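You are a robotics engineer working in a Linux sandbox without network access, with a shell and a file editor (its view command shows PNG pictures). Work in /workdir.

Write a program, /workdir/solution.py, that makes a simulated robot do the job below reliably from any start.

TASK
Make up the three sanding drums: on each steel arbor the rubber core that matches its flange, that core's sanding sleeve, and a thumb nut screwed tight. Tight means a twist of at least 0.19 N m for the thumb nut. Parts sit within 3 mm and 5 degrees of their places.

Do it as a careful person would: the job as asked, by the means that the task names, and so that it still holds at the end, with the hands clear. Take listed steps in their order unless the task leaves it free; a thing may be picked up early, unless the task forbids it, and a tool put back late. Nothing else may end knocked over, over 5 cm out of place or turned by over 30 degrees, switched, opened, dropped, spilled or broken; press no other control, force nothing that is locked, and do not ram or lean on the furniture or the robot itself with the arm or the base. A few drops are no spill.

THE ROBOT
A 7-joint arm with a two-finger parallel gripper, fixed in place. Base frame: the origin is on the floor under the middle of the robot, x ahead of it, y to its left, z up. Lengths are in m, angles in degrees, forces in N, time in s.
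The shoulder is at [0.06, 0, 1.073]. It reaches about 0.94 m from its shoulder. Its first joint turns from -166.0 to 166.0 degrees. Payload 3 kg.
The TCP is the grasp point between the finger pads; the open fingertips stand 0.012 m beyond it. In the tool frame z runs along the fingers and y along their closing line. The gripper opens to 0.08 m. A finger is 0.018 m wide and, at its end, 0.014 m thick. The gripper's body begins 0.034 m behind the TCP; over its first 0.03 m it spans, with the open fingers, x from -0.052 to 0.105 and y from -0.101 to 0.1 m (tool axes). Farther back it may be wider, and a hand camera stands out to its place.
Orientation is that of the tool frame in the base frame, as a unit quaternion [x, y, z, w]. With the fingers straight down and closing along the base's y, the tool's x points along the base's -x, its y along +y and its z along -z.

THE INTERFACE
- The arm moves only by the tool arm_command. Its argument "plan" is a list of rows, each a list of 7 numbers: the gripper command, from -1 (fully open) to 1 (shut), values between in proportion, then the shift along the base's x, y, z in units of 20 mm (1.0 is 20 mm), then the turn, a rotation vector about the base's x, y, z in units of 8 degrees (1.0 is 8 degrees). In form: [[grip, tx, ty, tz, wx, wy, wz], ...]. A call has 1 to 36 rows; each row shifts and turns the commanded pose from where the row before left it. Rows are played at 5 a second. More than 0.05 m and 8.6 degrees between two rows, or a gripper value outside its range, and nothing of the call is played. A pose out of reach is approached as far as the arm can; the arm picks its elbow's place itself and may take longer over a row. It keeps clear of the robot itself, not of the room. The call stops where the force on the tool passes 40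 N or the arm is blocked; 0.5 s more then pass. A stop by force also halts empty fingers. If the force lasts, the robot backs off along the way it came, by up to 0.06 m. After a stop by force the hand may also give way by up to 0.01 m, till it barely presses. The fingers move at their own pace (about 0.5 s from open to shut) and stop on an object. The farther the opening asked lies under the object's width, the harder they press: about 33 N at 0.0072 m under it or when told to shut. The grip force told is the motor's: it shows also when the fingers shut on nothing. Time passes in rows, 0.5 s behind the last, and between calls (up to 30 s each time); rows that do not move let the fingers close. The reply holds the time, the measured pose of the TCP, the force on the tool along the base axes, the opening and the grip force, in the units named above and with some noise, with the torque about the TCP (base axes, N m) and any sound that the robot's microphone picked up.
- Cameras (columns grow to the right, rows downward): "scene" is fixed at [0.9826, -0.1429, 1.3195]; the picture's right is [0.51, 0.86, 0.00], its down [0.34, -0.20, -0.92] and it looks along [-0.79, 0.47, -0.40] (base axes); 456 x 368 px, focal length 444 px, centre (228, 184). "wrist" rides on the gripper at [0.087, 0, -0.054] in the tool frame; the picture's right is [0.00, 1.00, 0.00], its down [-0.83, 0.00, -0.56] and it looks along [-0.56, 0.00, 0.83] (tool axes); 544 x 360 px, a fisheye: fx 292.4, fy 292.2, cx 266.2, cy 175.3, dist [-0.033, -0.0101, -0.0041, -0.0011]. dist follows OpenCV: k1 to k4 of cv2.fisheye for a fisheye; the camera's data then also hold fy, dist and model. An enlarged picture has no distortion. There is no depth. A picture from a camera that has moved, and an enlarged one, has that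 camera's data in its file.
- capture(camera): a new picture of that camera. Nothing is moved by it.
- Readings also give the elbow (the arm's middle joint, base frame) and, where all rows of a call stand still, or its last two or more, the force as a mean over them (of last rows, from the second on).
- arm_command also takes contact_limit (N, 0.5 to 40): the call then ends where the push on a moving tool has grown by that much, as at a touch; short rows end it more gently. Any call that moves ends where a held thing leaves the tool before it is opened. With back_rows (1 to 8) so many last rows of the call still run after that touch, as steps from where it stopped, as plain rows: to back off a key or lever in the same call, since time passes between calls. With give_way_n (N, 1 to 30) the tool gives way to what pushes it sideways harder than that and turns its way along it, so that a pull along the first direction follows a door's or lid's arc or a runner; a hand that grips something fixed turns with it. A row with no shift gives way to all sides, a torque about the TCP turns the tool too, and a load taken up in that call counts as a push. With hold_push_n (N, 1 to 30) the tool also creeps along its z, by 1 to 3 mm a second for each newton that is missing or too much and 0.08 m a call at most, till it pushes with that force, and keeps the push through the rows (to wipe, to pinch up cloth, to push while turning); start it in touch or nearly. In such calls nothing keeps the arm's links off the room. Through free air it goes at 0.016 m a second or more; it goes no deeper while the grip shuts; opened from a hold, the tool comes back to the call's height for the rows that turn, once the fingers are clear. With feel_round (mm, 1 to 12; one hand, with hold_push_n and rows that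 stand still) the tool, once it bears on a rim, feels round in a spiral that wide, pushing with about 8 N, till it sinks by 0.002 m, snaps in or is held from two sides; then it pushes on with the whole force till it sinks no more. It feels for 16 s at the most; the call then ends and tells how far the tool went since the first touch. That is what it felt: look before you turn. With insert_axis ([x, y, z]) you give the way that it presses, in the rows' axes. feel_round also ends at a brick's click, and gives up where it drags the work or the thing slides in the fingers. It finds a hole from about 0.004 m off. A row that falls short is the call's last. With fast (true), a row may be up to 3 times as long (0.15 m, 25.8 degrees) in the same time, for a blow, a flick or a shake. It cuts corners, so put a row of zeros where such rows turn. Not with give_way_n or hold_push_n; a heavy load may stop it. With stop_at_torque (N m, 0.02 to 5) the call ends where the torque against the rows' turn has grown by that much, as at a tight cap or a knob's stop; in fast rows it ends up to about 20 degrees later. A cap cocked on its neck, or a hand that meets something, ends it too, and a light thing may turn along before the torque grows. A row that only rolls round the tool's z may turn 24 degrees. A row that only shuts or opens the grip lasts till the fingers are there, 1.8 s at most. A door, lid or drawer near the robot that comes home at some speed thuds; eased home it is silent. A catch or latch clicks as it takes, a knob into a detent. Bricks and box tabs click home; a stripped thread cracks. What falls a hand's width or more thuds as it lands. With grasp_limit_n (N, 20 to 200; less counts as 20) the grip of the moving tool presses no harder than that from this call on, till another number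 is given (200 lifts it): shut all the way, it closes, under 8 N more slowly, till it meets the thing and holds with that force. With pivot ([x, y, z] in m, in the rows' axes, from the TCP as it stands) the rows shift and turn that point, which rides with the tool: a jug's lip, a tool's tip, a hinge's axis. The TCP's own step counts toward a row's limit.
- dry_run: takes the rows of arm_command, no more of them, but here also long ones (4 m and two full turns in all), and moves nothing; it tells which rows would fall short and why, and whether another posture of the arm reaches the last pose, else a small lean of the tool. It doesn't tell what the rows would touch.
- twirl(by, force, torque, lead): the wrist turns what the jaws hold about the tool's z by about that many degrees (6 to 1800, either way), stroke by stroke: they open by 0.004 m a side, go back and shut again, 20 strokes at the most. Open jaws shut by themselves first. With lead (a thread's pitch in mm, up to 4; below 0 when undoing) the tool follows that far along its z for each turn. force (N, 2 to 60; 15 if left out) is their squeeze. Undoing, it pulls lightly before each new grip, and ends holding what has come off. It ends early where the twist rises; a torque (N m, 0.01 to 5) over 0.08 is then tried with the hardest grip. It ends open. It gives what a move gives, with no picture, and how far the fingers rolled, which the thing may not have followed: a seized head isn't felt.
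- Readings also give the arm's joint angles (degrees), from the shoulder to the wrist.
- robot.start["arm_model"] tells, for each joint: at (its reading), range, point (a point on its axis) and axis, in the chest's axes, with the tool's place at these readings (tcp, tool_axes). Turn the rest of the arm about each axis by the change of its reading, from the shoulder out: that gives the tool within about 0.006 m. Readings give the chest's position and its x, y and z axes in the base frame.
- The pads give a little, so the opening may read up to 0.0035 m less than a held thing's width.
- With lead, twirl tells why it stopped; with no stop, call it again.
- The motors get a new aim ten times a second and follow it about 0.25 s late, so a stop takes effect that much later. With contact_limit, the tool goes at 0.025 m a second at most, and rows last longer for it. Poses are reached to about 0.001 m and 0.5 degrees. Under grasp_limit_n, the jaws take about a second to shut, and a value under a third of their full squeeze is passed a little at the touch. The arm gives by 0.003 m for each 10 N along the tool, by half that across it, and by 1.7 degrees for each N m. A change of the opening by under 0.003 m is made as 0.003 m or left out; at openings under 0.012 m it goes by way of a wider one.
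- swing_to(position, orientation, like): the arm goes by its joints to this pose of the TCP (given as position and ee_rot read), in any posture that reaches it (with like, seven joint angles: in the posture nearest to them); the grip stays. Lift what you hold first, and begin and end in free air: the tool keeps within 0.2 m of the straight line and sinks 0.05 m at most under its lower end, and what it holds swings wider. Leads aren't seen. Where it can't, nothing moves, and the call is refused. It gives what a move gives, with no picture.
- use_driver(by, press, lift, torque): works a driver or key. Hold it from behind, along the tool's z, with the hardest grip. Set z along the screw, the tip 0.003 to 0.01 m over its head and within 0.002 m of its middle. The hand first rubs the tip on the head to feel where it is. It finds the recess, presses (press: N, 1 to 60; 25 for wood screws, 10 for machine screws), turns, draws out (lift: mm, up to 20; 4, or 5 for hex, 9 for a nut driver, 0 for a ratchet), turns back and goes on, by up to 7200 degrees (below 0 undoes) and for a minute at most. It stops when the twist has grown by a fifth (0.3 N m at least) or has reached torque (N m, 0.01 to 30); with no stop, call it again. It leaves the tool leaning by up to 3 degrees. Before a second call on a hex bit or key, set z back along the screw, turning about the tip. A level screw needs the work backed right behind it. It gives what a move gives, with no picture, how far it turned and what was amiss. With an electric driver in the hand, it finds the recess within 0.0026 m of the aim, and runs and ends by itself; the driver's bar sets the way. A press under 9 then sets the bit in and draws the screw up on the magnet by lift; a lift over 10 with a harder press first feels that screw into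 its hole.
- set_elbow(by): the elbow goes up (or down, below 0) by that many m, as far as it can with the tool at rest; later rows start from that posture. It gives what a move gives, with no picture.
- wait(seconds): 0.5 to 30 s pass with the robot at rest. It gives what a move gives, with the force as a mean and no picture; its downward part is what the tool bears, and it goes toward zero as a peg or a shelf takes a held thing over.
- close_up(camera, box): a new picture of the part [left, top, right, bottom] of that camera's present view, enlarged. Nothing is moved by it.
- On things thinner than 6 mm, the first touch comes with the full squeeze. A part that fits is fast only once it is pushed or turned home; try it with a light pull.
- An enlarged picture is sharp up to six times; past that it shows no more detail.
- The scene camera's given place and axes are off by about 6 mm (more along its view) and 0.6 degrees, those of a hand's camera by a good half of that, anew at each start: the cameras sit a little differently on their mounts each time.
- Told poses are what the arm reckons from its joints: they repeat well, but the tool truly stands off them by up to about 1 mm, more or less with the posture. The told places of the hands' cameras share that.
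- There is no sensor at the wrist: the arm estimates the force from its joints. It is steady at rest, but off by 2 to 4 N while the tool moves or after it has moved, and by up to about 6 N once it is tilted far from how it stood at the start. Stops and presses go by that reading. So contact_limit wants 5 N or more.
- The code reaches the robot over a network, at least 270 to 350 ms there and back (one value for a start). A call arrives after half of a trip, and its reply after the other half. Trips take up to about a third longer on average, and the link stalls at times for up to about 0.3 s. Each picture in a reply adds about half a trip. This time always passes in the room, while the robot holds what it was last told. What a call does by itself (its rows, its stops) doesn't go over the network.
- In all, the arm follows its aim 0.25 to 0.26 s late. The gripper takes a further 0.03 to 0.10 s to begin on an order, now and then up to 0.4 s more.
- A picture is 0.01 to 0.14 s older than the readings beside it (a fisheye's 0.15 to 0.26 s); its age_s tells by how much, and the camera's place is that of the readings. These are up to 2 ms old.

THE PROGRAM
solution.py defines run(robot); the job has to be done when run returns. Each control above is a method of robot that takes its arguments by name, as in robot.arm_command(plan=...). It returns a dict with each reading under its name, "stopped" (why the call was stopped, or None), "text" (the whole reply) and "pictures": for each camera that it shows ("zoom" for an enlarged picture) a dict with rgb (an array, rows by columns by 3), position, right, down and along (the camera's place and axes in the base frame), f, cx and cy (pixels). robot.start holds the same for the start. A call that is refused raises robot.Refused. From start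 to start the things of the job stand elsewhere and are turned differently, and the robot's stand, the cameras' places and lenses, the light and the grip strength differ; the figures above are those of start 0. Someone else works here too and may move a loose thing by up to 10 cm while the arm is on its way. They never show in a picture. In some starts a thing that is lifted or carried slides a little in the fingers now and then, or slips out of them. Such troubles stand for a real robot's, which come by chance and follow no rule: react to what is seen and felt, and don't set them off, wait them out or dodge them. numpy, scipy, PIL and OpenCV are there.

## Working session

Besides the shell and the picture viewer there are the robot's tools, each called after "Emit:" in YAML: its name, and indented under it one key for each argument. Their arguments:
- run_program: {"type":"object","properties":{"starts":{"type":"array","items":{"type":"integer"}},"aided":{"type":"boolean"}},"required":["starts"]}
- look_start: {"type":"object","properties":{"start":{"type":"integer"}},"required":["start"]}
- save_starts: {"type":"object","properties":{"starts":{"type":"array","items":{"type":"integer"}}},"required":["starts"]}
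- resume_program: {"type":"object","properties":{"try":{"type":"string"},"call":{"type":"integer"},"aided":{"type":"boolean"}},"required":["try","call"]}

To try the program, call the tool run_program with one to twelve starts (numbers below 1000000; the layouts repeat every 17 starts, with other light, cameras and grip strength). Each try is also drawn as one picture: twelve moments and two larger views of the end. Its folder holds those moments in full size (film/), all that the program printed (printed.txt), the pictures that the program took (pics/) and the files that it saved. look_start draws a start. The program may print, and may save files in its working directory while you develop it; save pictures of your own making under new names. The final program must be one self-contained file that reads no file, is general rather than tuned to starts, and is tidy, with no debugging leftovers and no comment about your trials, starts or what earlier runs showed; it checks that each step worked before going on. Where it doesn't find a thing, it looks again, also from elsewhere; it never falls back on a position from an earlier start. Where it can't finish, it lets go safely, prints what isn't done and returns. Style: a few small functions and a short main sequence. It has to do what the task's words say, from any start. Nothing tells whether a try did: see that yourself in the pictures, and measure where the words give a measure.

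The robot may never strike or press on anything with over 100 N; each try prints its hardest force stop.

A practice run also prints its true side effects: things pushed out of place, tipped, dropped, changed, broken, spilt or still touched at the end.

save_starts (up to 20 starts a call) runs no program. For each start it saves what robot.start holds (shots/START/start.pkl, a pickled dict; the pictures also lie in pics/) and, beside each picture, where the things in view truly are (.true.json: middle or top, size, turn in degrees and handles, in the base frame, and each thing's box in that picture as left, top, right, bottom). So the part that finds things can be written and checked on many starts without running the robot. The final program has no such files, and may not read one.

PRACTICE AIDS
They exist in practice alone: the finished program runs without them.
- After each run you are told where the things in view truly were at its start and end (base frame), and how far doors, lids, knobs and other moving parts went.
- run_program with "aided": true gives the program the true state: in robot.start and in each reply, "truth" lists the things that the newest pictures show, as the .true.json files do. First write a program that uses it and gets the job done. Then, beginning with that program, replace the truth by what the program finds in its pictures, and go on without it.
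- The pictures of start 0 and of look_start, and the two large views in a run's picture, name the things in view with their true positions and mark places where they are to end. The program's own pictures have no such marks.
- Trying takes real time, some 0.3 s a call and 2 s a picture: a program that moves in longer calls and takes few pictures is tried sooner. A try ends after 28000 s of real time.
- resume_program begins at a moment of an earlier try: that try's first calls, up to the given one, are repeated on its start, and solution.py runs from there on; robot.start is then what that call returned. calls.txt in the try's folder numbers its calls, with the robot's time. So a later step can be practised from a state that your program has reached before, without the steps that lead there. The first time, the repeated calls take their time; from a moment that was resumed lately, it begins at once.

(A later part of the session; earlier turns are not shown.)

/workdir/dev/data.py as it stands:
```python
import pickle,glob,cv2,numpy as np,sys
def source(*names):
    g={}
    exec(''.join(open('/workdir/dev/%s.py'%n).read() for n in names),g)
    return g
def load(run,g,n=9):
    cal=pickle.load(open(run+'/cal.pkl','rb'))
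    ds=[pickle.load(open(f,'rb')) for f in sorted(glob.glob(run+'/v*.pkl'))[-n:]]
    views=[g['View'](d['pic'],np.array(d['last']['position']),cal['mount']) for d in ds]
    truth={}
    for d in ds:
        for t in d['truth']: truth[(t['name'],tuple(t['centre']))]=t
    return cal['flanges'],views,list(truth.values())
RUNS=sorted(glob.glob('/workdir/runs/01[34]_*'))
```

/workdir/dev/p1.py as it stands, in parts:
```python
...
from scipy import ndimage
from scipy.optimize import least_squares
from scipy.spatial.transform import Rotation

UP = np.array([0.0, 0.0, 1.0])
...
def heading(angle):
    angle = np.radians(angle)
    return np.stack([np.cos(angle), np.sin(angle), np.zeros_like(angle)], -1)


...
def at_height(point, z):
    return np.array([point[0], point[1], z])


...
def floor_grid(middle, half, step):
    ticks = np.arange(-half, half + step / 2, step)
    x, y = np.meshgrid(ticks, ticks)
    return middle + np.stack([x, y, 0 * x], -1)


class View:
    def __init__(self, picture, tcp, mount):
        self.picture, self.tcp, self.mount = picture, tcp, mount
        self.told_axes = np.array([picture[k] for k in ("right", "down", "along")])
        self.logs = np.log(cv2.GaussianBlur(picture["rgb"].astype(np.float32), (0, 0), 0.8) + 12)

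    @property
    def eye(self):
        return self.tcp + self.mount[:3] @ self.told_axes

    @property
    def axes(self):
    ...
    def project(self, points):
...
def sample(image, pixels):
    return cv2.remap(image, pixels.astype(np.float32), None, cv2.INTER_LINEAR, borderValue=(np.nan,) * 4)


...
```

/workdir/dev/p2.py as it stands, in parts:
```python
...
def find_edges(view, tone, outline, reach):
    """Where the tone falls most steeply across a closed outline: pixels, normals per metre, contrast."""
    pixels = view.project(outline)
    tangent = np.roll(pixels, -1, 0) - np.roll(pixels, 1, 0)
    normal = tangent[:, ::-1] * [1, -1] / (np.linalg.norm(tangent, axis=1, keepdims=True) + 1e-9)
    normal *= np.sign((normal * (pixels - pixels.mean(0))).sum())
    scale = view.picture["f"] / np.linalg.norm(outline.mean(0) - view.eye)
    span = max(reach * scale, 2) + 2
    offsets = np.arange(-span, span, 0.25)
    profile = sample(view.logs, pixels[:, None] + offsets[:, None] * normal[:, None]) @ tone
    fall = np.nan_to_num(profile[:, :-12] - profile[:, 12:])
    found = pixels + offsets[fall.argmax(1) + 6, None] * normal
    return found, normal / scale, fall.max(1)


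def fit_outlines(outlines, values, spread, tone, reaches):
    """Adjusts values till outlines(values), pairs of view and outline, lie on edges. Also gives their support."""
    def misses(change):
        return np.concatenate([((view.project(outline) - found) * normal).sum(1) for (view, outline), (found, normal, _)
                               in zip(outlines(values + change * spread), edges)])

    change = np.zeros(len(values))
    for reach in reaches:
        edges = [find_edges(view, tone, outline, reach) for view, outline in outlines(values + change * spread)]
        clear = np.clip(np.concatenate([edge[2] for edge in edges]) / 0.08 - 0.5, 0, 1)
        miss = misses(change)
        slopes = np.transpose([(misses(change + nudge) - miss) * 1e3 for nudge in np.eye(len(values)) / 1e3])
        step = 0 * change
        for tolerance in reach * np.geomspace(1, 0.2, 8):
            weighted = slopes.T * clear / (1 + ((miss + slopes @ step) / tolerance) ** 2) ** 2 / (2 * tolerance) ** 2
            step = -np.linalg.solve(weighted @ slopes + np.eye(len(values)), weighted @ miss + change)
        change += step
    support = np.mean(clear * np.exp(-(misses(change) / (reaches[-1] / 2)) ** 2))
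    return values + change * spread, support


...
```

View /tmp/m.png

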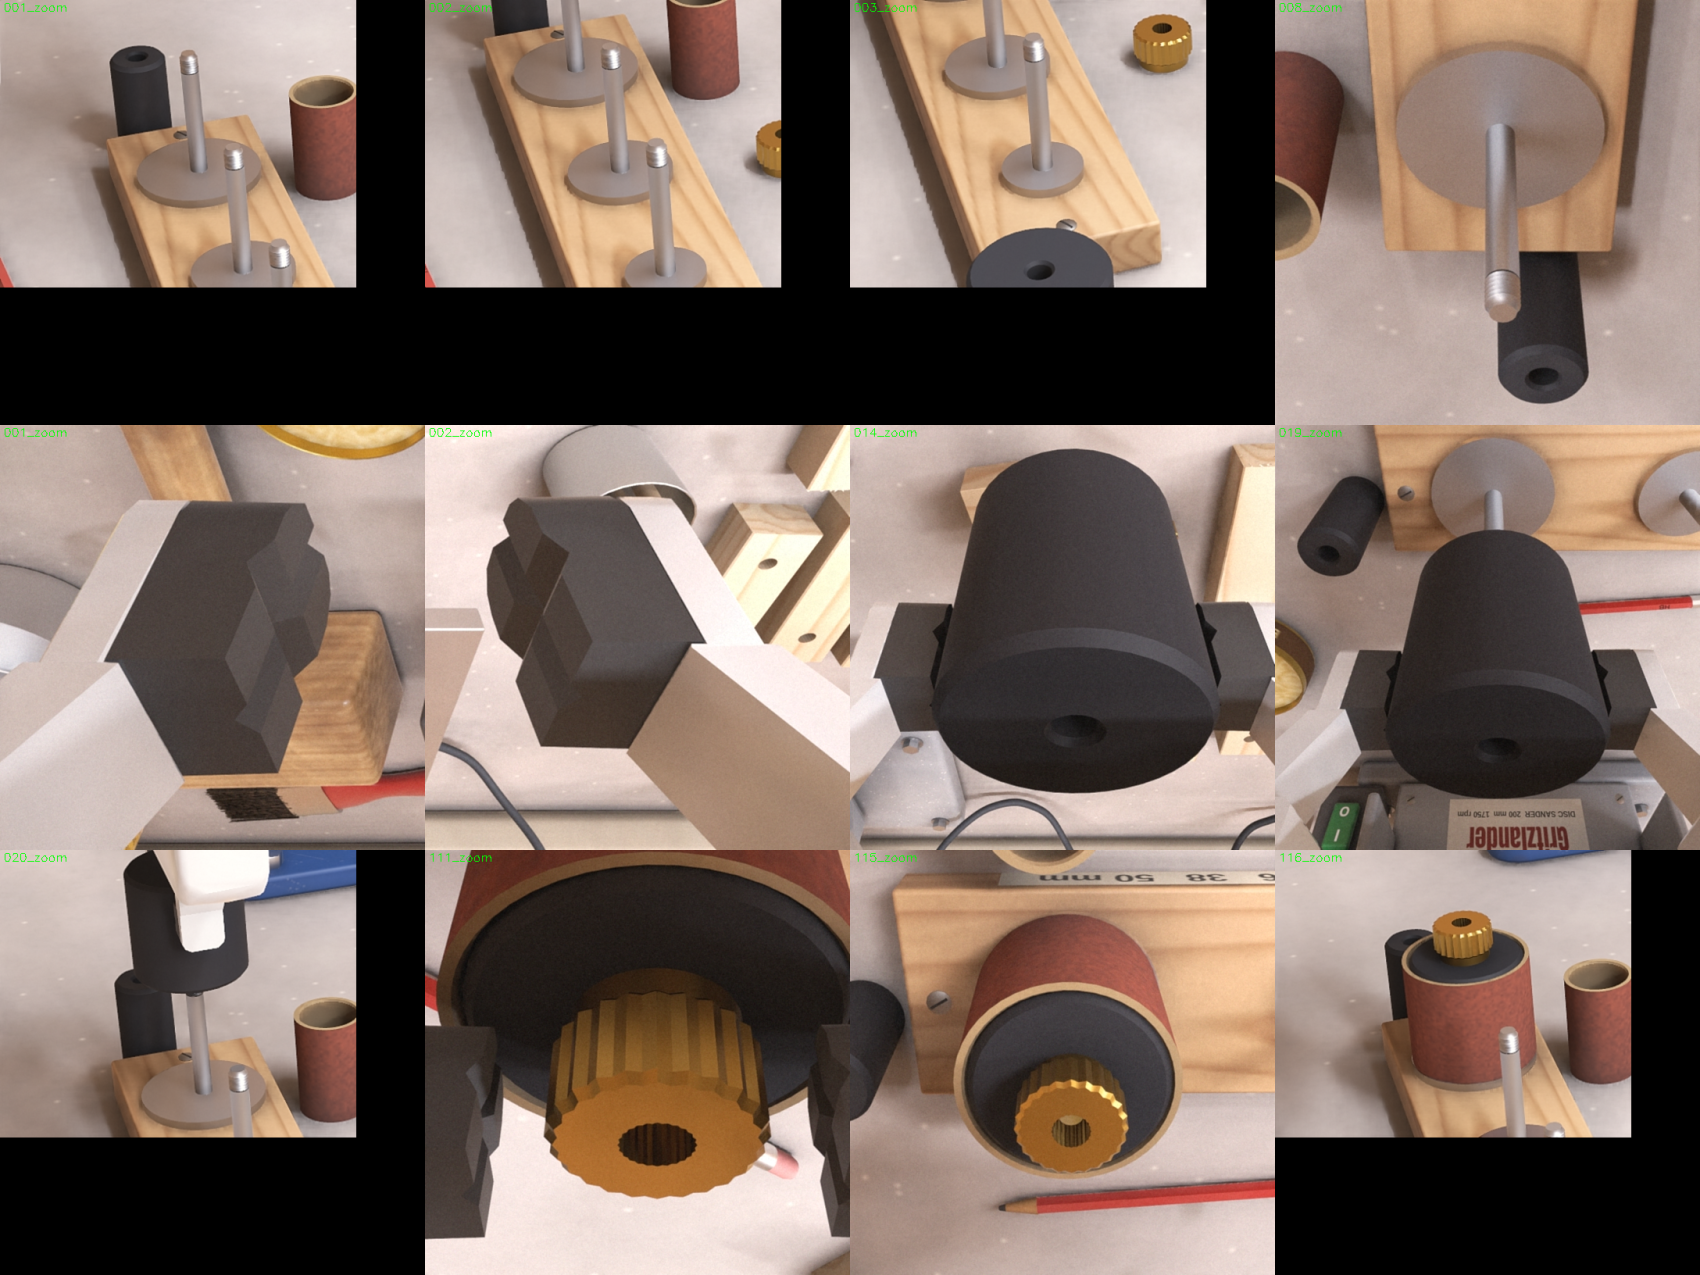

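```bash
cd /workdir && python - <<'E'
s=open('dev/p1.py').read()
s=s.replace("from scipy.optimize import least_squares\n","from scipy.spatial import ConvexHull\n")
s=s.replace('''(0, 0), 0.8) + 12)
''','''(0, 0), 0.8) + 12)
        if "dist" in picture:
            rows, columns = np.indices(self.logs.shape[:2])
            right, down = (columns - picture["cx"]) / picture["f"], (rows - picture["cy"]) / picture["f"]
            fingers = (down > 0.2) & (abs(right) > 0.26) | (down > 0.5)
            self.logs[fingers | (np.hypot(right, down) > 0.95)] = np.nan
''')
open('dev/p1.py','w').write(s)
E
cat > dev/p3.py <<'E'


CIRCLE = heading(np.arange(0, 360, 6))
SHADES = np.array([[1 / 3, 1, 0], [1 / 3, -1, 1], [1 / 3, 0, -1]])


@dataclass(frozen=True)
class Kind:
    name: str
    radii: tuple
    profile: tuple
    tone: tuple
    shades: tuple


CORE = Kind("core", (0.013, 0.019, 0.025), ((-0.025, 0.0018), (-0.0232, 0), (0.0232, 0), (0.025, 0.0018)),
            (-0.5, 0, 0), ((-3, -0.14, -0.22), (-0.4, 0.06, 0.04)))
SLEEVE = Kind("sleeve", (0.016, 0.022, 0.028), ((-0.0245, 0), (0.0245, 0)),
              (1, -0.5, -0.5), ((-3, 0.25, -0.03), (-0.35, 0.6, 0.25)))
NUT = Kind("nut", (0.0123,) * 3, ((-0.008, 0.0023), (-0.003, 0), (0.008, 0)),
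           (0, 1, -1), ((-2, -0.15, 0.36), (0.6, 0.4, 1.3)))
KINDS = CORE, SLEEVE, NUT


def unit(vector):
    return vector / np.linalg.norm(vector, axis=-1, keepdims=True)


def frame_round(axis):
    first = unit(np.cross(axis, [0.6, 0.5, 0.62]))
    return np.array([first, np.cross(axis, first), axis])


@dataclass(eq=False)
class Part:
    kind: Kind
    radius: float
    centre: np.ndarray
    axis: np.ndarray

    @property
    def half(self):
        return self.kind.profile[-1][0]

    def rims(self):
        rings = [(self.radius - inset) * CIRCLE + level * UP for level, inset in self.kind.profile]
        return self.centre + np.vstack(rings) @ frame_round(self.axis)

    def outline(self, eye):
        frame = frame_round(unit(self.centre - eye))
        rims = (self.rims() - eye) @ frame.T
        sides = ConvexHull(rims[:, :2] / rims[:, 2:] * np.linalg.norm(self.centre - eye)).equations
        return self.centre + CIRCLE / (CIRCLE @ sides.T / -sides[:, 2]).max(1, keepdims=True) @ frame


def coloured(view, kind):
    shades = (view.logs - np.nanmedian(view.logs[::4, ::4], axis=(0, 1))) @ SHADES
    return np.float32(np.all((shades > kind.shades[0]) & (shades < kind.shades[1]), -1) + 0 * shades[..., 0])


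def fit_part(part, views, reaches, shifts, tilts=()):
    def moved(values):
        turn = Rotation.from_rotvec(values[len(shifts):] @ np.reshape(tilts, (-1, 3)))
        return replace(part, centre=part.centre + values[:len(shifts)] @ shifts, axis=turn.apply(part.axis))

    def outlines(values):
        trial = moved(values)
        return [(view, trial.outline(view.eye)) for view in views]

    values, support = fit_outlines(outlines, np.zeros(len(shifts) + len(tilts)), 1, part.kind.tone, reaches)
    return support, moved(values)


def colour_spots(views, kind, grid):
    votes = np.array([sample(coloured(view, kind), view.project(grid)) for view in views])
    share = np.nansum(votes, 0) / np.maximum(np.isfinite(votes).sum(0), 2)
    return share
E
cat > /tmp/a.py <<'E'
import sys,time; sys.path.insert(0,'/workdir/dev')
from data import *
g=source('p1','p2','p3'); globals().update(g)
ims=[]
for r in RUNS:
    fl,views,truth=load(r,g)
    t=time.time()
    im=np.stack([colour_spots(views,k,floor_grid(at_height(fl[1],0.86+k.profile[-1][0]),0.5,0.003)) for k in (CORE,NUT,SLEEVE)],-1)
    print(time.time()-t)
    ims.append(cv2.resize(np.uint8(im*255),(420,420)))
cv2.imwrite('/tmp/m.png',np.vstack([np.hstack(ims[i:i+4]) for i in (0,4,8)]))
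E
python /tmp/a.py
```

```text
0.3578183650970459
0.2521853446960449
0.25434327125549316
0.25763869285583496
0.24695754051208496
0.28872227668762207
0.25719332695007324
0.27554845809936523
0.2720062732696533
0.289736270904541
0.2755148410797119
0.26908063888549805
```

View /tmp/m.png

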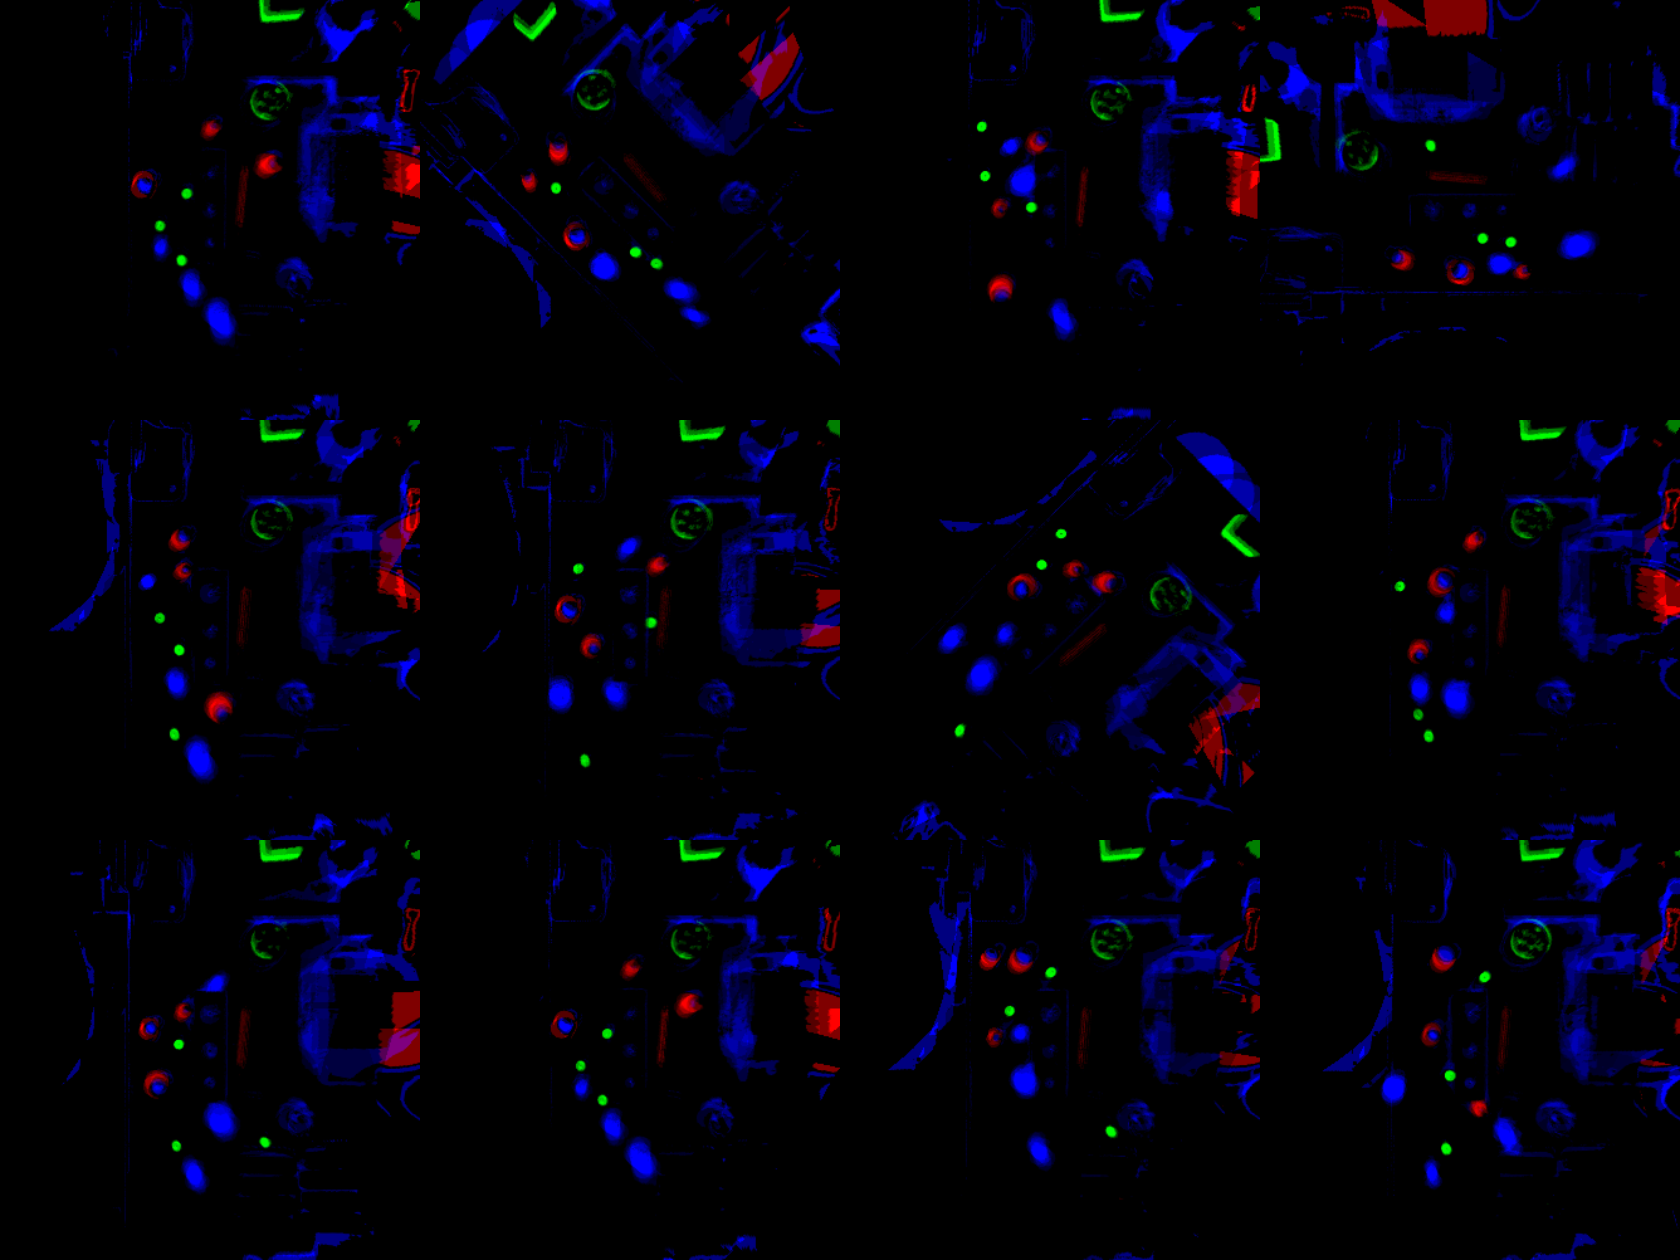

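```bash
cd /workdir && python - <<'E'
s=open('dev/p3.py').read()
s=s[:s.index('def colour_spots')]+'''def colour_spots(masks, grid, radius):
    votes = np.array([sample(mask, view.project(grid)) for view, mask in masks.items()])
    share = np.nansum(votes, 0) / np.maximum(np.isfinite(votes).sum(0), 2)
    share = ndimage.gaussian_filter(share, 0.6 * radius / STEP)
    return grid[(share == ndimage.maximum_filter(share, 7)) & (share > 0.12)]


def colour_share(part, masks):
    normals = CIRCLE @ frame_round(part.axis)
    wall = part.centre + part.radius * normals
    hits = np.array([sample(mask, view.project(wall[None]))[0] for view, mask in masks.items()])
    facing = np.array([(unit(view.eye - wall) * normals).sum(1).clip(0) ** 2 for view in masks])
    return np.nansum(hits * facing) / (facing[np.isfinite(hits)].sum() + 1e-6)


def find_parts(kind, views, middle):
    masks = {view: coloured(view, kind) for view in views}
    half, found = kind.profile[-1][0], []
    for spot in colour_spots(masks, floor_grid(middle + half * UP, 0.5, STEP), kind.radii[1]):
        seeing = [view for view in views if np.isfinite(sample(masks[view], view.project(spot[None, None])))]
        seeing = sorted(seeing, key=lambda view: np.linalg.norm(view.eye - spot))[:4]
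        if len(seeing) < 2: continue
        fits = [fit_part(Part(kind, radius, spot, UP), seeing, (0.018, 0.009, 0.005, 0.003), np.eye(3)[:2] * 0.02) for radius in set(kind.radii)]
        fits.sort(key=lambda f: -f[0])
        found.append((fits[0][0], fits[1][0] if fits[1:] else 0, colour_share(fits[0][1], masks), fits[0][1]))
    return found
'''
s=s.replace("CIRCLE = ","STEP = 0.003\nCIRCLE = ",1)
open('dev/p3.py','w').write(s)
E
cat > /tmp/a.py <<'E'
import sys,time; sys.path.insert(0,'/workdir/dev')
from data import *
g=source('p1','p2','p3'); globals().update(g)
for r in RUNS:
    fl,views,truth=load(r,g)
    t0=time.time(); print(r[-12:])
    for k in KINDS:
        f=find_parts(k,views,fl[1]-0.024*UP)
        T=[t for t in truth if t['name'].endswith(k.name)]
        s=''
        for sup,sec,col,p in sorted(f,key=lambda f:-f[0]*f[2])[:5]:
            t=min(T,key=lambda t:np.linalg.norm(t['centre']-p.centre)); e=np.linalg.norm((t['centre']-p.centre)[:2])*1000
            ok=e<4 and abs(t['size'][0]/2-p.radius)<.001
            s+=f" {'' if ok else 'X'}[{sup:.2f}/{sec:.2f} c{col:.2f} e{e:.1f}]"
        print('  ',k.name,len(f),s)
    print('  t',round(time.time()-t0,1))
E
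python /tmp/a.py
```

```text
/013_start13
   core 23  [0.65/0.36 c0.93 e1.3] [0.63/0.37 c0.95 e0.6] [0.65/0.21 c0.88 e1.1] X[0.22/0.16 c0.99 e650.1] X[0.18/0.18 c0.61 e271.6]
   sleeve 5  [0.57/0.21 c0.92 e3.2] [0.51/0.24 c0.95 e0.4] [0.44/0.28 c0.92 e1.4] X[0.04/0.03 c0.99 e355.2] X[0.11/0.03 c0.00 e360.7]
   nut 8  X[0.32/0.00 c0.85 e466.5] X[0.25/0.00 c0.88 e503.8] [0.58/0.00 c0.29 e2.2] [0.60/0.00 c0.24 e2.4] [0.58/0.00 c0.23 e1.6]
  t 2.1
/013_start14
   core 36  [0.89/0.27 c0.96 e0.6] [0.76/0.29 c0.99 e0.9] [0.73/0.17 c0.98 e0.5] X[0.35/0.31 c0.95 e310.6] X[0.15/0.09 c0.98 e645.2]
   sleeve 4  [0.67/0.30 c0.98 e1.2] [0.62/0.23 c0.98 e0.6] [0.60/0.27 c0.98 e1.2] X[0.16/0.11 c0.43 e524.1]
   nut 9  X[0.38/0.00 c0.91 e374.2] [0.58/0.00 c0.54 e1.0] [0.62/0.00 c0.45 e0.1] [0.63/0.00 c0.34 e1.4] X[0.20/0.00 c0.92 e404.2]
  t 2.8
s/013_start2
   core 22  [0.64/0.23 c0.97 e1.2] [0.58/0.22 c0.99 e0.9] [0.56/0.40 c0.95 e2.4] X[0.41/0.28 c0.41 e449.2] X[0.17/0.14 c0.98 e483.2]
   sleeve 6  [0.54/0.29 c0.96 e2.6] [0.42/0.32 c0.95 e3.3] [0.40/0.15 c0.93 e0.3] X[0.14/0.10 c0.50 e483.8] X[0.04/0.04 c0.81 e517.1]
   nut 9  X[0.32/0.00 c0.85 e398.9] [0.52/0.00 c0.51 e1.1] X[0.18/0.00 c0.84 e425.3] [0.67/0.00 c0.21 e0.7] X[0.22/0.00 c0.49 e282.6]
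  t 2.3
s/013_start7
   core 26  [0.80/0.28 c0.98 e0.8] [0.77/0.32 c0.98 e0.3] [0.62/0.28 c1.00 e1.2] X[0.32/0.27 c0.85 e316.7] X[0.19/0.10 c0.98 e651.4]
   sleeve 3  [0.54/0.27 c0.97 e2.7] [0.48/0.17 c0.90 e1.1] X[0.28/0.22 c0.90 e6.3]
   nut 8  X[0.39/0.00 c0.93 e374.2] [0.46/0.00 c0.73 e1.4] [0.52/0.00 c0.43 e0.1] X[0.26/0.00 c0.85 e376.2] [0.56/0.00 c0.38 e0.2]
  t 2.4
s/014_start0
   core 30  [0.82/0.26 c0.99 e1.6] [0.71/0.34 c0.98 e1.1] [0.65/0.31 c0.97 e0.7] X[0.28/0.21 c0.91 e573.2] X[0.28/0.24 c0.90 e269.7]
   sleeve 5  [0.55/0.18 c0.97 e2.7] [0.53/0.25 c0.98 e3.1] [0.47/0.22 c0.98 e0.8] X[0.14/0.12 c0.35 e523.9] X[0.08/0.04 c0.36 e495.2]
   nut 9  [0.53/0.00 c0.69 e3.0] X[0.33/0.00 c0.90 e505.2] [0.63/0.00 c0.45 e0.7] [0.59/0.00 c0.45 e2.0] X[0.18/0.00 c0.80 e523.2]
  t 2.6
s/014_start1
   core 31  [0.80/0.18 c0.99 e1.3] [0.83/0.32 c0.90 e0.6] [0.79/0.31 c0.89 e0.3] X[0.32/0.10 c0.59 e408.4] X[0.19/0.13 c0.48 e377.4]
   sleeve 4  [0.56/0.18 c0.95 e1.5] [0.54/0.27 c0.97 e2.0] X[0.28/0.22 c0.92 e4.6] X[0.14/0.13 c0.43 e415.3]
   nut 10  [0.58/0.00 c0.61 e0.3] X[0.34/0.00 c0.94 e410.3] X[0.35/0.00 c0.90 e461.9] [0.53/0.00 c0.57 e1.1] [0.64/0.00 c0.17 e1.4]
  t 2.8
/014_start10
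   core 28  [0.71/0.26 c0.98 e0.7] [0.69/0.23 c0.94 e1.4] [0.63/0.23 c0.97 e1.0] X[0.31/0.23 c0.84 e379.0] X[0.14/0.12 c1.00 e658.9]
   sleeve 5  [0.51/0.19 c0.97 e3.3] [0.51/0.25 c0.97 e2.2] [0.46/0.24 c0.97 e3.0] X[0.16/0.15 c0.35 e437.0] X[0.05/0.04 c0.38 e446.8]
   nut 8  [0.54/0.00 c0.63 e1.7] [0.40/0.00 c0.74 e3.4] X[0.33/0.00 c0.89 e399.2] [0.54/0.00 c0.31 e1.4] X[0.19/0.00 c0.88 e437.9]
  t 2.6
/014_start15
   core 29  [0.80/0.28 c0.98 e1.6] [0.76/0.27 c0.97 e2.2] [0.68/0.30 c0.96 e1.7] X[0.29/0.22 c0.77 e546.4] X[0.25/0.21 c0.57 e401.2]
   sleeve 7  [0.57/0.22 c0.95 e2.4] [0.50/0.28 c0.99 e3.2] [0.45/0.23 c0.97 e2.7] X[0.12/0.09 c0.66 e491.2] X[0.10/0.09 c0.53 e514.1]
   nut 8  [0.60/0.00 c0.72 e2.9] X[0.30/0.00 c0.84 e472.0] [0.68/0.00 c0.35 e1.5] [0.65/0.00 c0.29 e2.3] X[0.19/0.00 c0.92 e499.6]
  t 2.6
/014_start28
   core 32  [0.68/0.29 c0.96 e0.5] [0.65/0.22 c1.00 e1.2] [0.58/0.32 c0.98 e1.4] X[0.24/0.21 c0.83 e281.8] X[0.21/0.16 c0.84 e390.7]
   sleeve 3  [0.49/0.21 c0.96 e2.0] [0.50/0.27 c0.93 e1.4] [0.46/0.28 c0.96 e0.6]
   nut 6  [0.41/0.00 c0.71 e2.8] X[0.22/0.00 c0.91 e511.4] [0.57/0.00 c0.34 e0.6] [0.49/0.00 c0.35 e1.8] X[0.23/0.00 c0.09 e297.9]
  t 2.5
/014_start30
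   core 20  [0.73/0.24 c0.86 e0.3] [0.62/0.38 c0.93 e1.6] [0.59/0.39 c0.95 e2.5] X[0.16/0.12 c0.97 e655.3] X[0.41/0.29 c0.29 e562.6]
   sleeve 4  [0.49/0.21 c0.96 e3.3] [0.48/0.26 c0.97 e2.4] [0.37/0.27 c0.96 e0.8] X[0.03/0.01 c0.72 e349.3]
   nut 8  [0.54/0.00 c0.63 e1.1] X[0.34/0.00 c0.92 e466.7] [0.61/0.00 c0.35 e0.9] X[0.27/0.00 c0.69 e503.4] [0.52/0.00 c0.33 e1.4]
  t 1.9
s/014_start5
   core 34  [0.78/0.26 c0.98 e1.4] [0.73/0.24 c0.96 e1.6] [0.72/0.28 c0.98 e0.7] X[0.17/0.11 c1.00 e246.8] X[0.30/0.27 c0.56 e321.0]
   sleeve 6  [0.54/0.31 c0.99 e1.9] [0.52/0.28 c0.98 e2.0] [0.49/0.15 c0.93 e2.7] X[0.13/0.11 c0.28 e562.5] X[0.11/0.08 c0.31 e507.2]
   nut 10  [0.55/0.00 c0.76 e2.9] [0.46/0.00 c0.79 e3.2] X[0.37/0.00 c0.87 e351.9] [0.65/0.00 c0.48 e1.8] X[0.34/0.00 c0.84 e309.9]
  t 2.8
s/014_start8
   core 33  [0.91/0.24 c0.99 e1.2] [0.77/0.22 c0.98 e1.1] [0.68/0.28 c0.97 e0.9] X[0.30/0.26 c0.89 e315.0] X[0.19/0.11 c0.85 e114.4]
   sleeve 6  [0.69/0.27 c0.99 e1.8] [0.57/0.26 c0.98 e2.1] [0.53/0.19 c0.83 e0.5] X[0.17/0.16 c0.34 e503.1] X[0.10/0.08 c0.50 e557.4]
   nut 9  [0.66/0.00 c0.72 e2.3] [0.70/0.00 c0.64 e0.7] [0.62/0.00 c0.59 e0.7] X[0.33/0.00 c0.89 e307.8] X[0.21/0.00 c0.77 e339.6]
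  t 2.8
```

```bash
cd /workdir && cat >> dev/data.py <<'E'
def crop(view,parts,half=None,tone=None,size=270):
    px=view.project(parts[0].outline(view.eye)); c=px.mean(0); half=half or np.abs(px-c).max()*1.5
    s=size/(2*half); M=np.float32([[s,0,size/2-s*c[0]],[0,s,size/2-s*c[1]]])
    im=np.ascontiguousarray(view.picture['rgb'][...,::-1])
    if tone is not None:
        t=np.nan_to_num(view.logs@tone); t=t-np.median(t); im=cv2.cvtColor(np.uint8(np.clip(60+t*300,0,255)),cv2.COLOR_GRAY2BGR)
    im=cv2.warpAffine(im,M,(size,size),flags=cv2.INTER_CUBIC)
    for p,col in zip(parts,[(0,255,0),(255,0,255),(255,255,0)]):
        for q in view.project(p.outline(view.eye)): cv2.circle(im,tuple(np.int32((q-c)*s+size/2).tolist()),1,col,-1)
    return im
def sheet(ims,cols,name='/tmp/m.png'):
    ims=list(ims)
    while len(ims)%cols: ims.append(ims[0]*0)
    cv2.imwrite(name,np.vstack([np.hstack(ims[i:i+cols]) for i in range(0,len(ims),cols)]))
E
cat > /tmp/b.py <<'E'
import sys,time; sys.path.insert(0,'/workdir/dev')
from data import *
g=source('p1','p2','p3'); globals().update(g)
ims=[]
for r,k in ((RUNS[3],SLEEVE),(RUNS[4],NUT)):
    fl,views,truth=load(r,g)
    f=find_parts(k,views,fl[1]-0.024*UP)
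    for t in [t for t in truth if t['name'].endswith(k.name)]:
        p=min([x[3] for x in f],key=lambda p:np.linalg.norm(t['centre']-p.centre))
        tp=Part(k,t['size'][0]/2,np.array(t['centre']),UP)
        vs=[v for v in views if np.isfinite(sample(v.logs,v.project(p.centre[None,None]))).all()]
        vs=sorted(vs,key=lambda v:np.linalg.norm(v.eye-p.centre))[:4]
        for v in (vs[0],vs[-1]): ims+=[crop(v,[tp,p]),crop(v,[tp,p],tone=k.tone)]
sheet(ims,6)
E
python /tmp/b.py
```

```text
(no output)
```

View /tmp/m.png

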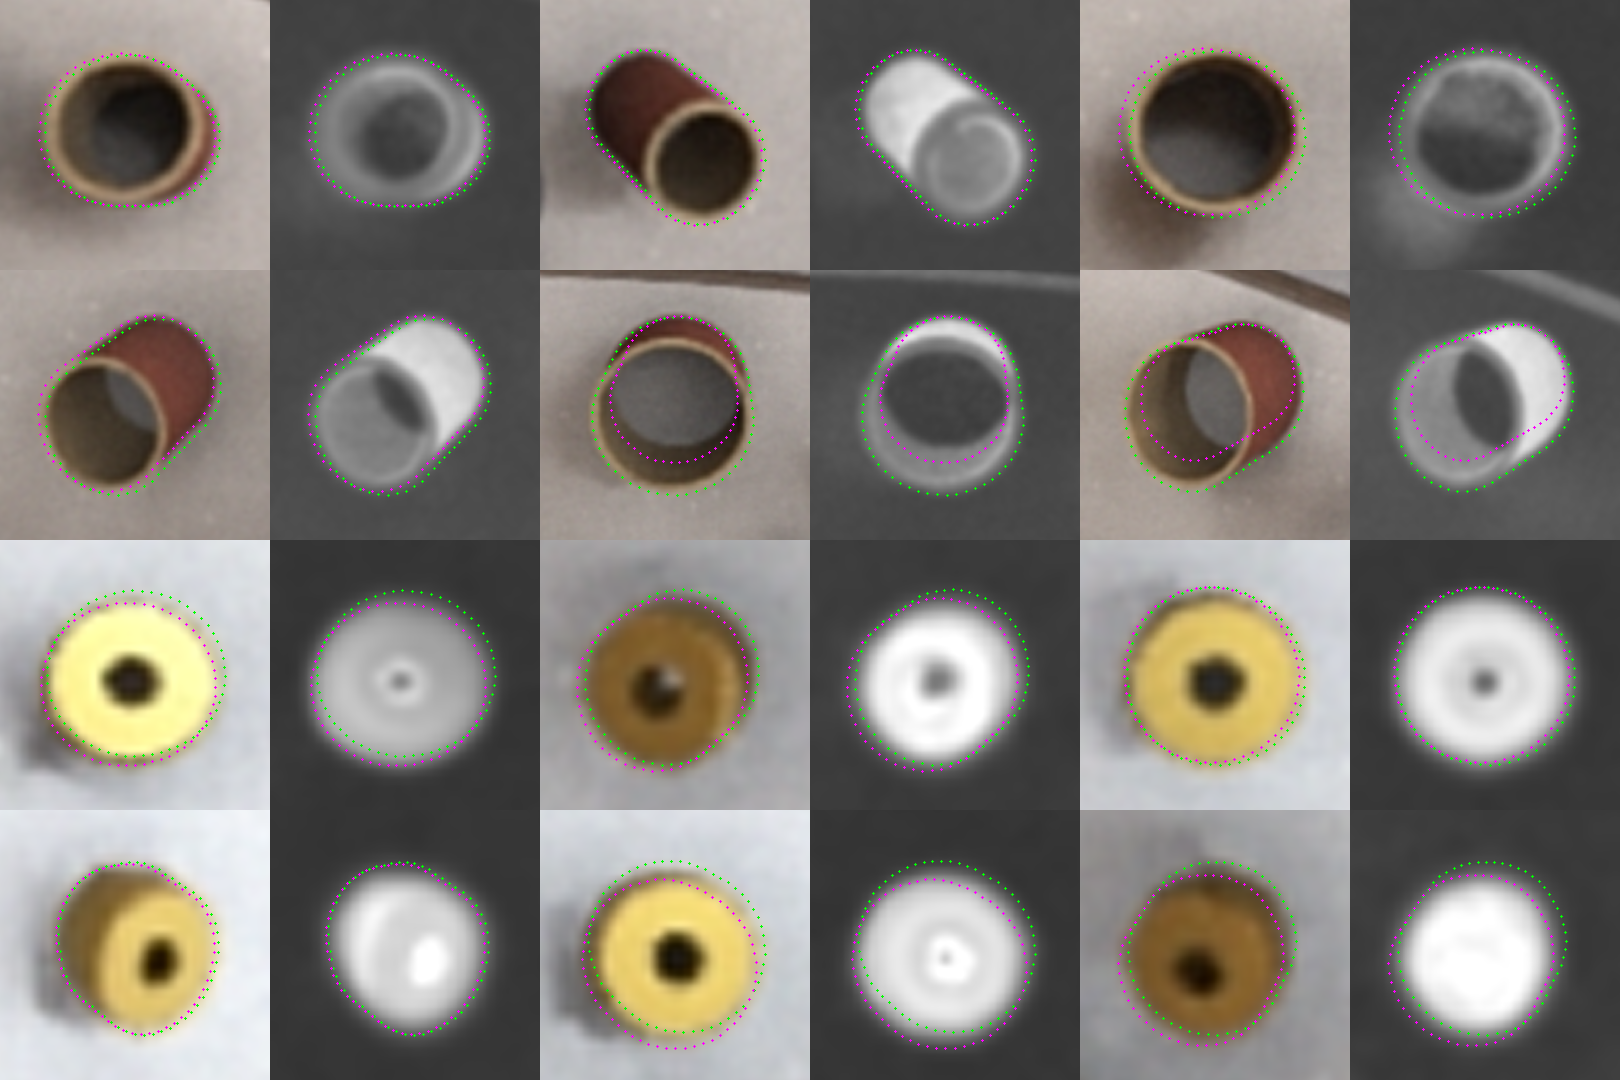

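```bash
cd /workdir && python - <<'E'
s=open('dev/p2.py').read()
old=s[s.index("    profile = sample(view.logs, pixels[:, None]"):s.index("def fit_outlines")]
s=s.replace(old,'''    profile = sample(view.logs, pixels[:, None] + offsets[:, None] * normal[:, None])
    falls = np.nan_to_num(profile[:, :-12] - profile[:, 12:])
    steepest = (falls @ tone).argmax(1)
    fall = falls[np.arange(len(pixels)), steepest]
    bleed = -1.5 * fall.mean(1)  # blur shifts an edge toward its darker side
    return pixels + (offsets[steepest + 6] + bleed)[:, None] * normal, normal / scale, fall @ tone


''')
open('dev/p2.py','w').write(s)
s=open('dev/p3.py').read()
s=s.replace("wall = part.centre + part.radius * normals","wall = part.centre + (part.radius - 0.0025) * normals")
s=s[:s.index('def find_parts')]+'''def seek(part, views, reach):
    shifts = floor_grid(np.zeros(3), reach, STEP).reshape(-1, 1, 3)
    scores = 0
    for view in views:
        outline = part.outline(view.eye)
        inner, outer = (sample(view.logs, view.project(outline + shifts + side * unit(outline - part.centre))) @ part.kind.tone
                        for side in (-0.003, 0.002))
        scores += np.nan_to_num(np.tanh((inner - outer) / 0.15)).mean(1) / len(views)
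    return scores.max(), replace(part, centre=part.centre + shifts[scores.argmax(), 0])


def find_parts(kind, views, middle):
    masks = {view: coloured(view, kind) for view in views}
    half, found = kind.profile[-1][0], []
    for spot in colour_spots(masks, floor_grid(middle + half * UP, 0.5, STEP), kind.radii[1]):
        seeing = [view for view in views if np.isfinite(sample(masks[view], view.project(spot + 0.02 * CIRCLE[None]))).all()]
        seeing = sorted(seeing, key=lambda view: np.linalg.norm(view.eye - spot))[:4]
        if len(seeing) < 2: continue
        score, part = max((seek(Part(kind, radius, spot, UP), seeing, 0.024) for radius in set(kind.radii)), key=lambda f: f[0])
        support, part = fit_part(part, seeing, (0.004, 0.003), np.eye(3)[:2] * 0.01)
        found.append((support, score, colour_share(part, masks), part))
    return found
'''
open('dev/p3.py','w').write(s)
E
python /tmp/a.py
```

```text
/013_start13
   core 19  [0.66/0.99 c0.97 e1.6] [0.62/0.98 c0.98 e1.3] [0.63/0.96 c0.94 e1.4] X[0.33/0.45 c0.56 e279.8] X[0.20/0.27 c0.94 e671.1]
   sleeve 3  [0.79/0.86 c0.98 e1.0] [0.66/0.78 c0.98 e2.3] [0.64/0.81 c0.95 e1.4]
   nut 8  [0.67/0.98 c0.86 e1.6] [0.67/0.99 c0.82 e1.7] [0.68/0.98 c0.79 e1.5] X[0.31/0.56 c1.00 e466.5] X[0.26/0.54 c0.96 e503.6]
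  t 1.2
/013_start14
   core 27  [0.55/0.97 c0.98 e0.7] [0.52/0.94 c1.00 e2.2] [0.51/0.98 c0.98 e1.1] X[0.43/0.63 c0.89 e305.9] X[0.15/0.30 c1.00 e650.1]
   sleeve 4  [0.87/0.83 c1.00 e0.9] [0.87/0.88 c0.99 e0.7] [0.84/0.83 c0.99 e1.1] X[0.13/0.21 c0.44 e525.1]
   nut 9  [0.83/0.99 c0.98 e0.7] [0.83/1.00 c0.95 e0.3] [0.83/1.00 c0.92 e0.0] X[0.41/0.58 c1.00 e374.0] X[0.20/0.50 c0.95 e400.1]
  t 1.5
s/013_start2
   core 18  [0.77/0.98 c1.00 e0.3] [0.71/0.95 c0.97 e0.3] [0.66/0.78 c0.97 e0.6] X[0.36/0.52 c0.43 e448.9] X[0.12/0.27 c0.71 e536.2]
   sleeve 3  [0.76/0.88 c0.99 e1.0] [0.78/0.86 c0.96 e1.1] [0.73/0.74 c0.98 e1.5]
   nut 9  [0.76/0.98 c0.85 e0.5] [0.65/0.99 c0.90 e0.6] [0.64/0.98 c0.89 e0.1] X[0.34/0.58 c1.00 e399.0] X[0.14/0.47 c0.86 e432.0]
  t 1.1
s/013_start7
   core 21  [0.73/0.97 c0.99 e1.4] [0.70/0.94 c1.00 e2.3] [0.64/0.98 c1.00 e1.1] X[0.33/0.51 c0.82 e307.2] X[0.20/0.26 c1.00 e651.3]
   sleeve 3  [0.87/0.88 c0.99 e0.8] [0.85/0.84 c0.98 e1.4] [0.81/0.79 c1.00 e1.7]
   nut 8  [0.82/0.97 c0.92 e1.2] [0.77/0.99 c0.91 e1.4] [0.74/0.99 c0.92 e1.2] X[0.38/0.60 c1.00 e374.1] X[0.31/0.52 c0.97 e381.2]
  t 1.3
s/014_start0
   core 22  [0.66/0.98 c1.00 e0.7] [0.61/0.99 c0.98 e0.9] [0.52/0.99 c0.99 e0.9] X[0.37/0.54 c0.91 e261.3] X[0.29/0.34 c0.92 e578.1]
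   sleeve 3  [0.86/0.87 c1.00 e0.9] [0.80/0.77 c1.00 e1.4] [0.78/0.78 c0.98 e1.5]
   nut 9  [0.77/0.99 c0.99 e1.7] [0.77/0.98 c0.93 e0.3] [0.81/0.99 c0.79 e1.6] X[0.33/0.58 c1.00 e505.2] X[0.31/0.48 c0.99 e504.5]
  t 1.3
s/014_start1
   core 28  [0.67/0.98 c1.00 e0.8] [0.61/0.95 c0.94 e1.2] [0.58/0.96 c0.93 e0.7] X[0.34/0.44 c0.70 e408.3] X[0.14/0.30 c0.52 e162.1]
   sleeve 4  [0.86/0.88 c0.99 e0.8] [0.86/0.88 c0.97 e0.6] [0.84/0.87 c0.99 e0.9] X[0.13/0.20 c0.44 e417.8]
   nut 10  [0.82/0.97 c0.96 e0.5] [0.81/1.00 c0.95 e0.8] X[0.35/0.57 c0.99 e461.9] X[0.34/0.56 c1.00 e409.8] [0.70/0.91 c0.41 e1.0]
  t 1.5
/014_start10
   core 22  [0.73/0.99 c0.97 e0.4] [0.69/0.99 c0.99 e0.9] [0.63/0.99 c0.99 e1.1] X[0.19/0.35 c1.00 e654.9] X[0.15/0.31 c0.53 e431.3]
   sleeve 4  [0.80/0.80 c0.99 e1.0] [0.79/0.89 c1.00 e1.0] [0.78/0.78 c0.99 e1.7] X[0.07/0.15 c0.25 e427.4]
   nut 8  [0.73/0.99 c0.97 e0.7] [0.69/0.99 c0.98 e1.0] [0.69/0.98 c0.91 e1.1] X[0.33/0.57 c1.00 e399.1] X[0.31/0.54 c0.97 e456.5]
  t 1.3
/014_start15
   core 22  [0.70/0.98 c0.98 e1.6] [0.66/0.93 c0.99 e0.4] [0.64/0.91 c0.98 e2.2] X[0.29/0.32 c0.90 e549.4] X[0.26/0.39 c0.38 e391.6]
   sleeve 4  [0.84/0.88 c0.99 e2.2] [0.84/0.85 c0.98 e1.3] [0.65/0.66 c0.98 e1.9] X[0.08/0.09 c0.00 e404.0]
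   nut 8  [0.76/0.97 c0.96 e2.3] [0.80/0.98 c0.91 e1.3] X[0.32/0.56 c0.99 e471.6] [0.68/0.84 c0.46 e2.1] X[0.20/0.46 c0.97 e499.2]
  t 1.3
/014_start28
   core 27  [0.88/0.97 c0.98 e0.5] [0.81/0.98 c1.00 e0.7] [0.71/0.90 c1.00 e0.4] X[0.22/0.24 c0.98 e391.1] X[0.13/0.19 c0.62 e283.0]
   sleeve 3  [0.82/0.84 c0.98 e0.3] [0.82/0.84 c0.96 e0.1] [0.72/0.73 c0.99 e0.6]
   nut 6  [0.64/0.99 c0.98 e1.3] [0.62/0.98 c0.91 e0.7] [0.53/0.98 c0.93 e1.6] X[0.30/0.52 c0.99 e495.3] X[0.18/0.40 c0.22 e294.5]
  t 1.4
/014_start30
   core 18  [0.86/0.97 c0.96 e0.6] [0.85/0.98 c0.92 e0.7] [0.79/0.98 c0.96 e1.1] X[0.21/0.27 c0.90 e677.4] X[0.34/0.41 c0.44 e281.9]
   sleeve 3  [0.84/0.86 c1.00 e1.0] [0.74/0.79 c0.99 e1.6] [0.75/0.83 c0.93 e0.6]
   nut 8  [0.69/0.97 c0.96 e0.4] [0.69/0.99 c0.93 e1.3] [0.68/0.99 c0.87 e0.7] X[0.34/0.57 c1.00 e466.7] X[0.32/0.53 c0.96 e504.6]
  t 1.1
s/014_start5
   core 22  [0.70/0.92 c0.99 e0.7] [0.67/0.96 c0.99 e0.6] [0.62/0.99 c0.99 e0.5] X[0.35/0.48 c0.54 e321.2] X[0.26/0.28 c0.69 e529.6]
   sleeve 3  [0.86/0.84 c0.99 e0.8] [0.84/0.83 c0.96 e0.9] [0.78/0.80 c1.00 e0.6]
   nut 10  [0.83/0.98 c0.95 e0.9] [0.80/0.99 c0.98 e1.5] [0.81/0.99 c0.94 e1.6] X[0.37/0.62 c0.98 e352.2] X[0.34/0.58 c1.00 e309.7]
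  t 1.3
s/014_start8
   core 28  [0.55/0.97 c1.00 e2.6] [0.45/0.89 c0.99 e1.7] [0.44/1.00 c1.00 e1.5] X[0.42/0.57 c0.74 e309.9] X[0.13/0.45 c0.92 e704.8]
   sleeve 3  [0.87/0.84 c1.00 e0.5] [0.87/0.83 c1.00 e0.8] [0.81/0.85 c0.88 e0.6]
   nut 9  [0.87/1.00 c0.99 e0.9] [0.85/0.99 c0.99 e0.6] [0.82/0.99 c0.99 e1.1] X[0.35/0.61 c0.97 e344.1] X[0.33/0.59 c1.00 e307.6]
  t 1.5
```

```bash
cd /workdir && cat > dev/p4.py <<'E'


def relief(views, middle):
    """Points on the edges of what stands on the bench: the heights at which the views agree."""
    grid = floor_grid(middle, 0.5, STEP)
    heights = np.arange(0, 0.17, 0.004)
    agreement = []
    for height in heights:
        total, power, count = 0, 0, 0
        for view in views:
            flat = sample(view.logs[..., 0], view.project(grid + height * UP))
            detail = flat - cv2.GaussianBlur(flat, (7, 7), 0)
            seen = np.isfinite(detail)
            detail = np.nan_to_num(detail)
            detail /= np.sqrt(cv2.GaussianBlur(detail ** 2, (7, 7), 0) + 0.02 ** 2)
            total, power, count = total + detail, power + detail ** 2, count + seen
        agreement.append(cv2.GaussianBlur((total ** 2 - power) / (count * (count - 1) + 2), (0, 0), 1.5))
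    grid[..., 2] += heights[np.argmax(agreement, 0)]
    return grid, np.max(agreement, 0), np.array(agreement)
E
cat > /tmp/c.py <<'E'
import sys,time; sys.path.insert(0,'/workdir/dev')
from data import *
g=source('p1','p2','p3','p4'); globals().update(g)
ims=[]
for r in [RUNS[i] for i in (0,3,4,8)]:
    fl,views,truth=load(r,g)
    t=time.time()
    grid,a,_=relief(views,fl[1]-0.024*UP)
    print(time.time()-t)
    im=cv2.applyColorMap(np.uint8(np.clip((grid[...,2]-0.86)/0.17,0,1)*255),cv2.COLORMAP_TURBO)*(a>0.3)[...,None]
    ims.append(cv2.resize(np.uint8(im),(750,750),interpolation=cv2.INTER_NEAREST))
sheet(ims,2)
E
python /tmp/c.py
```

```text
3.0583479404449463
2.349071741104126
2.1232869625091553
2.1217527389526367
```

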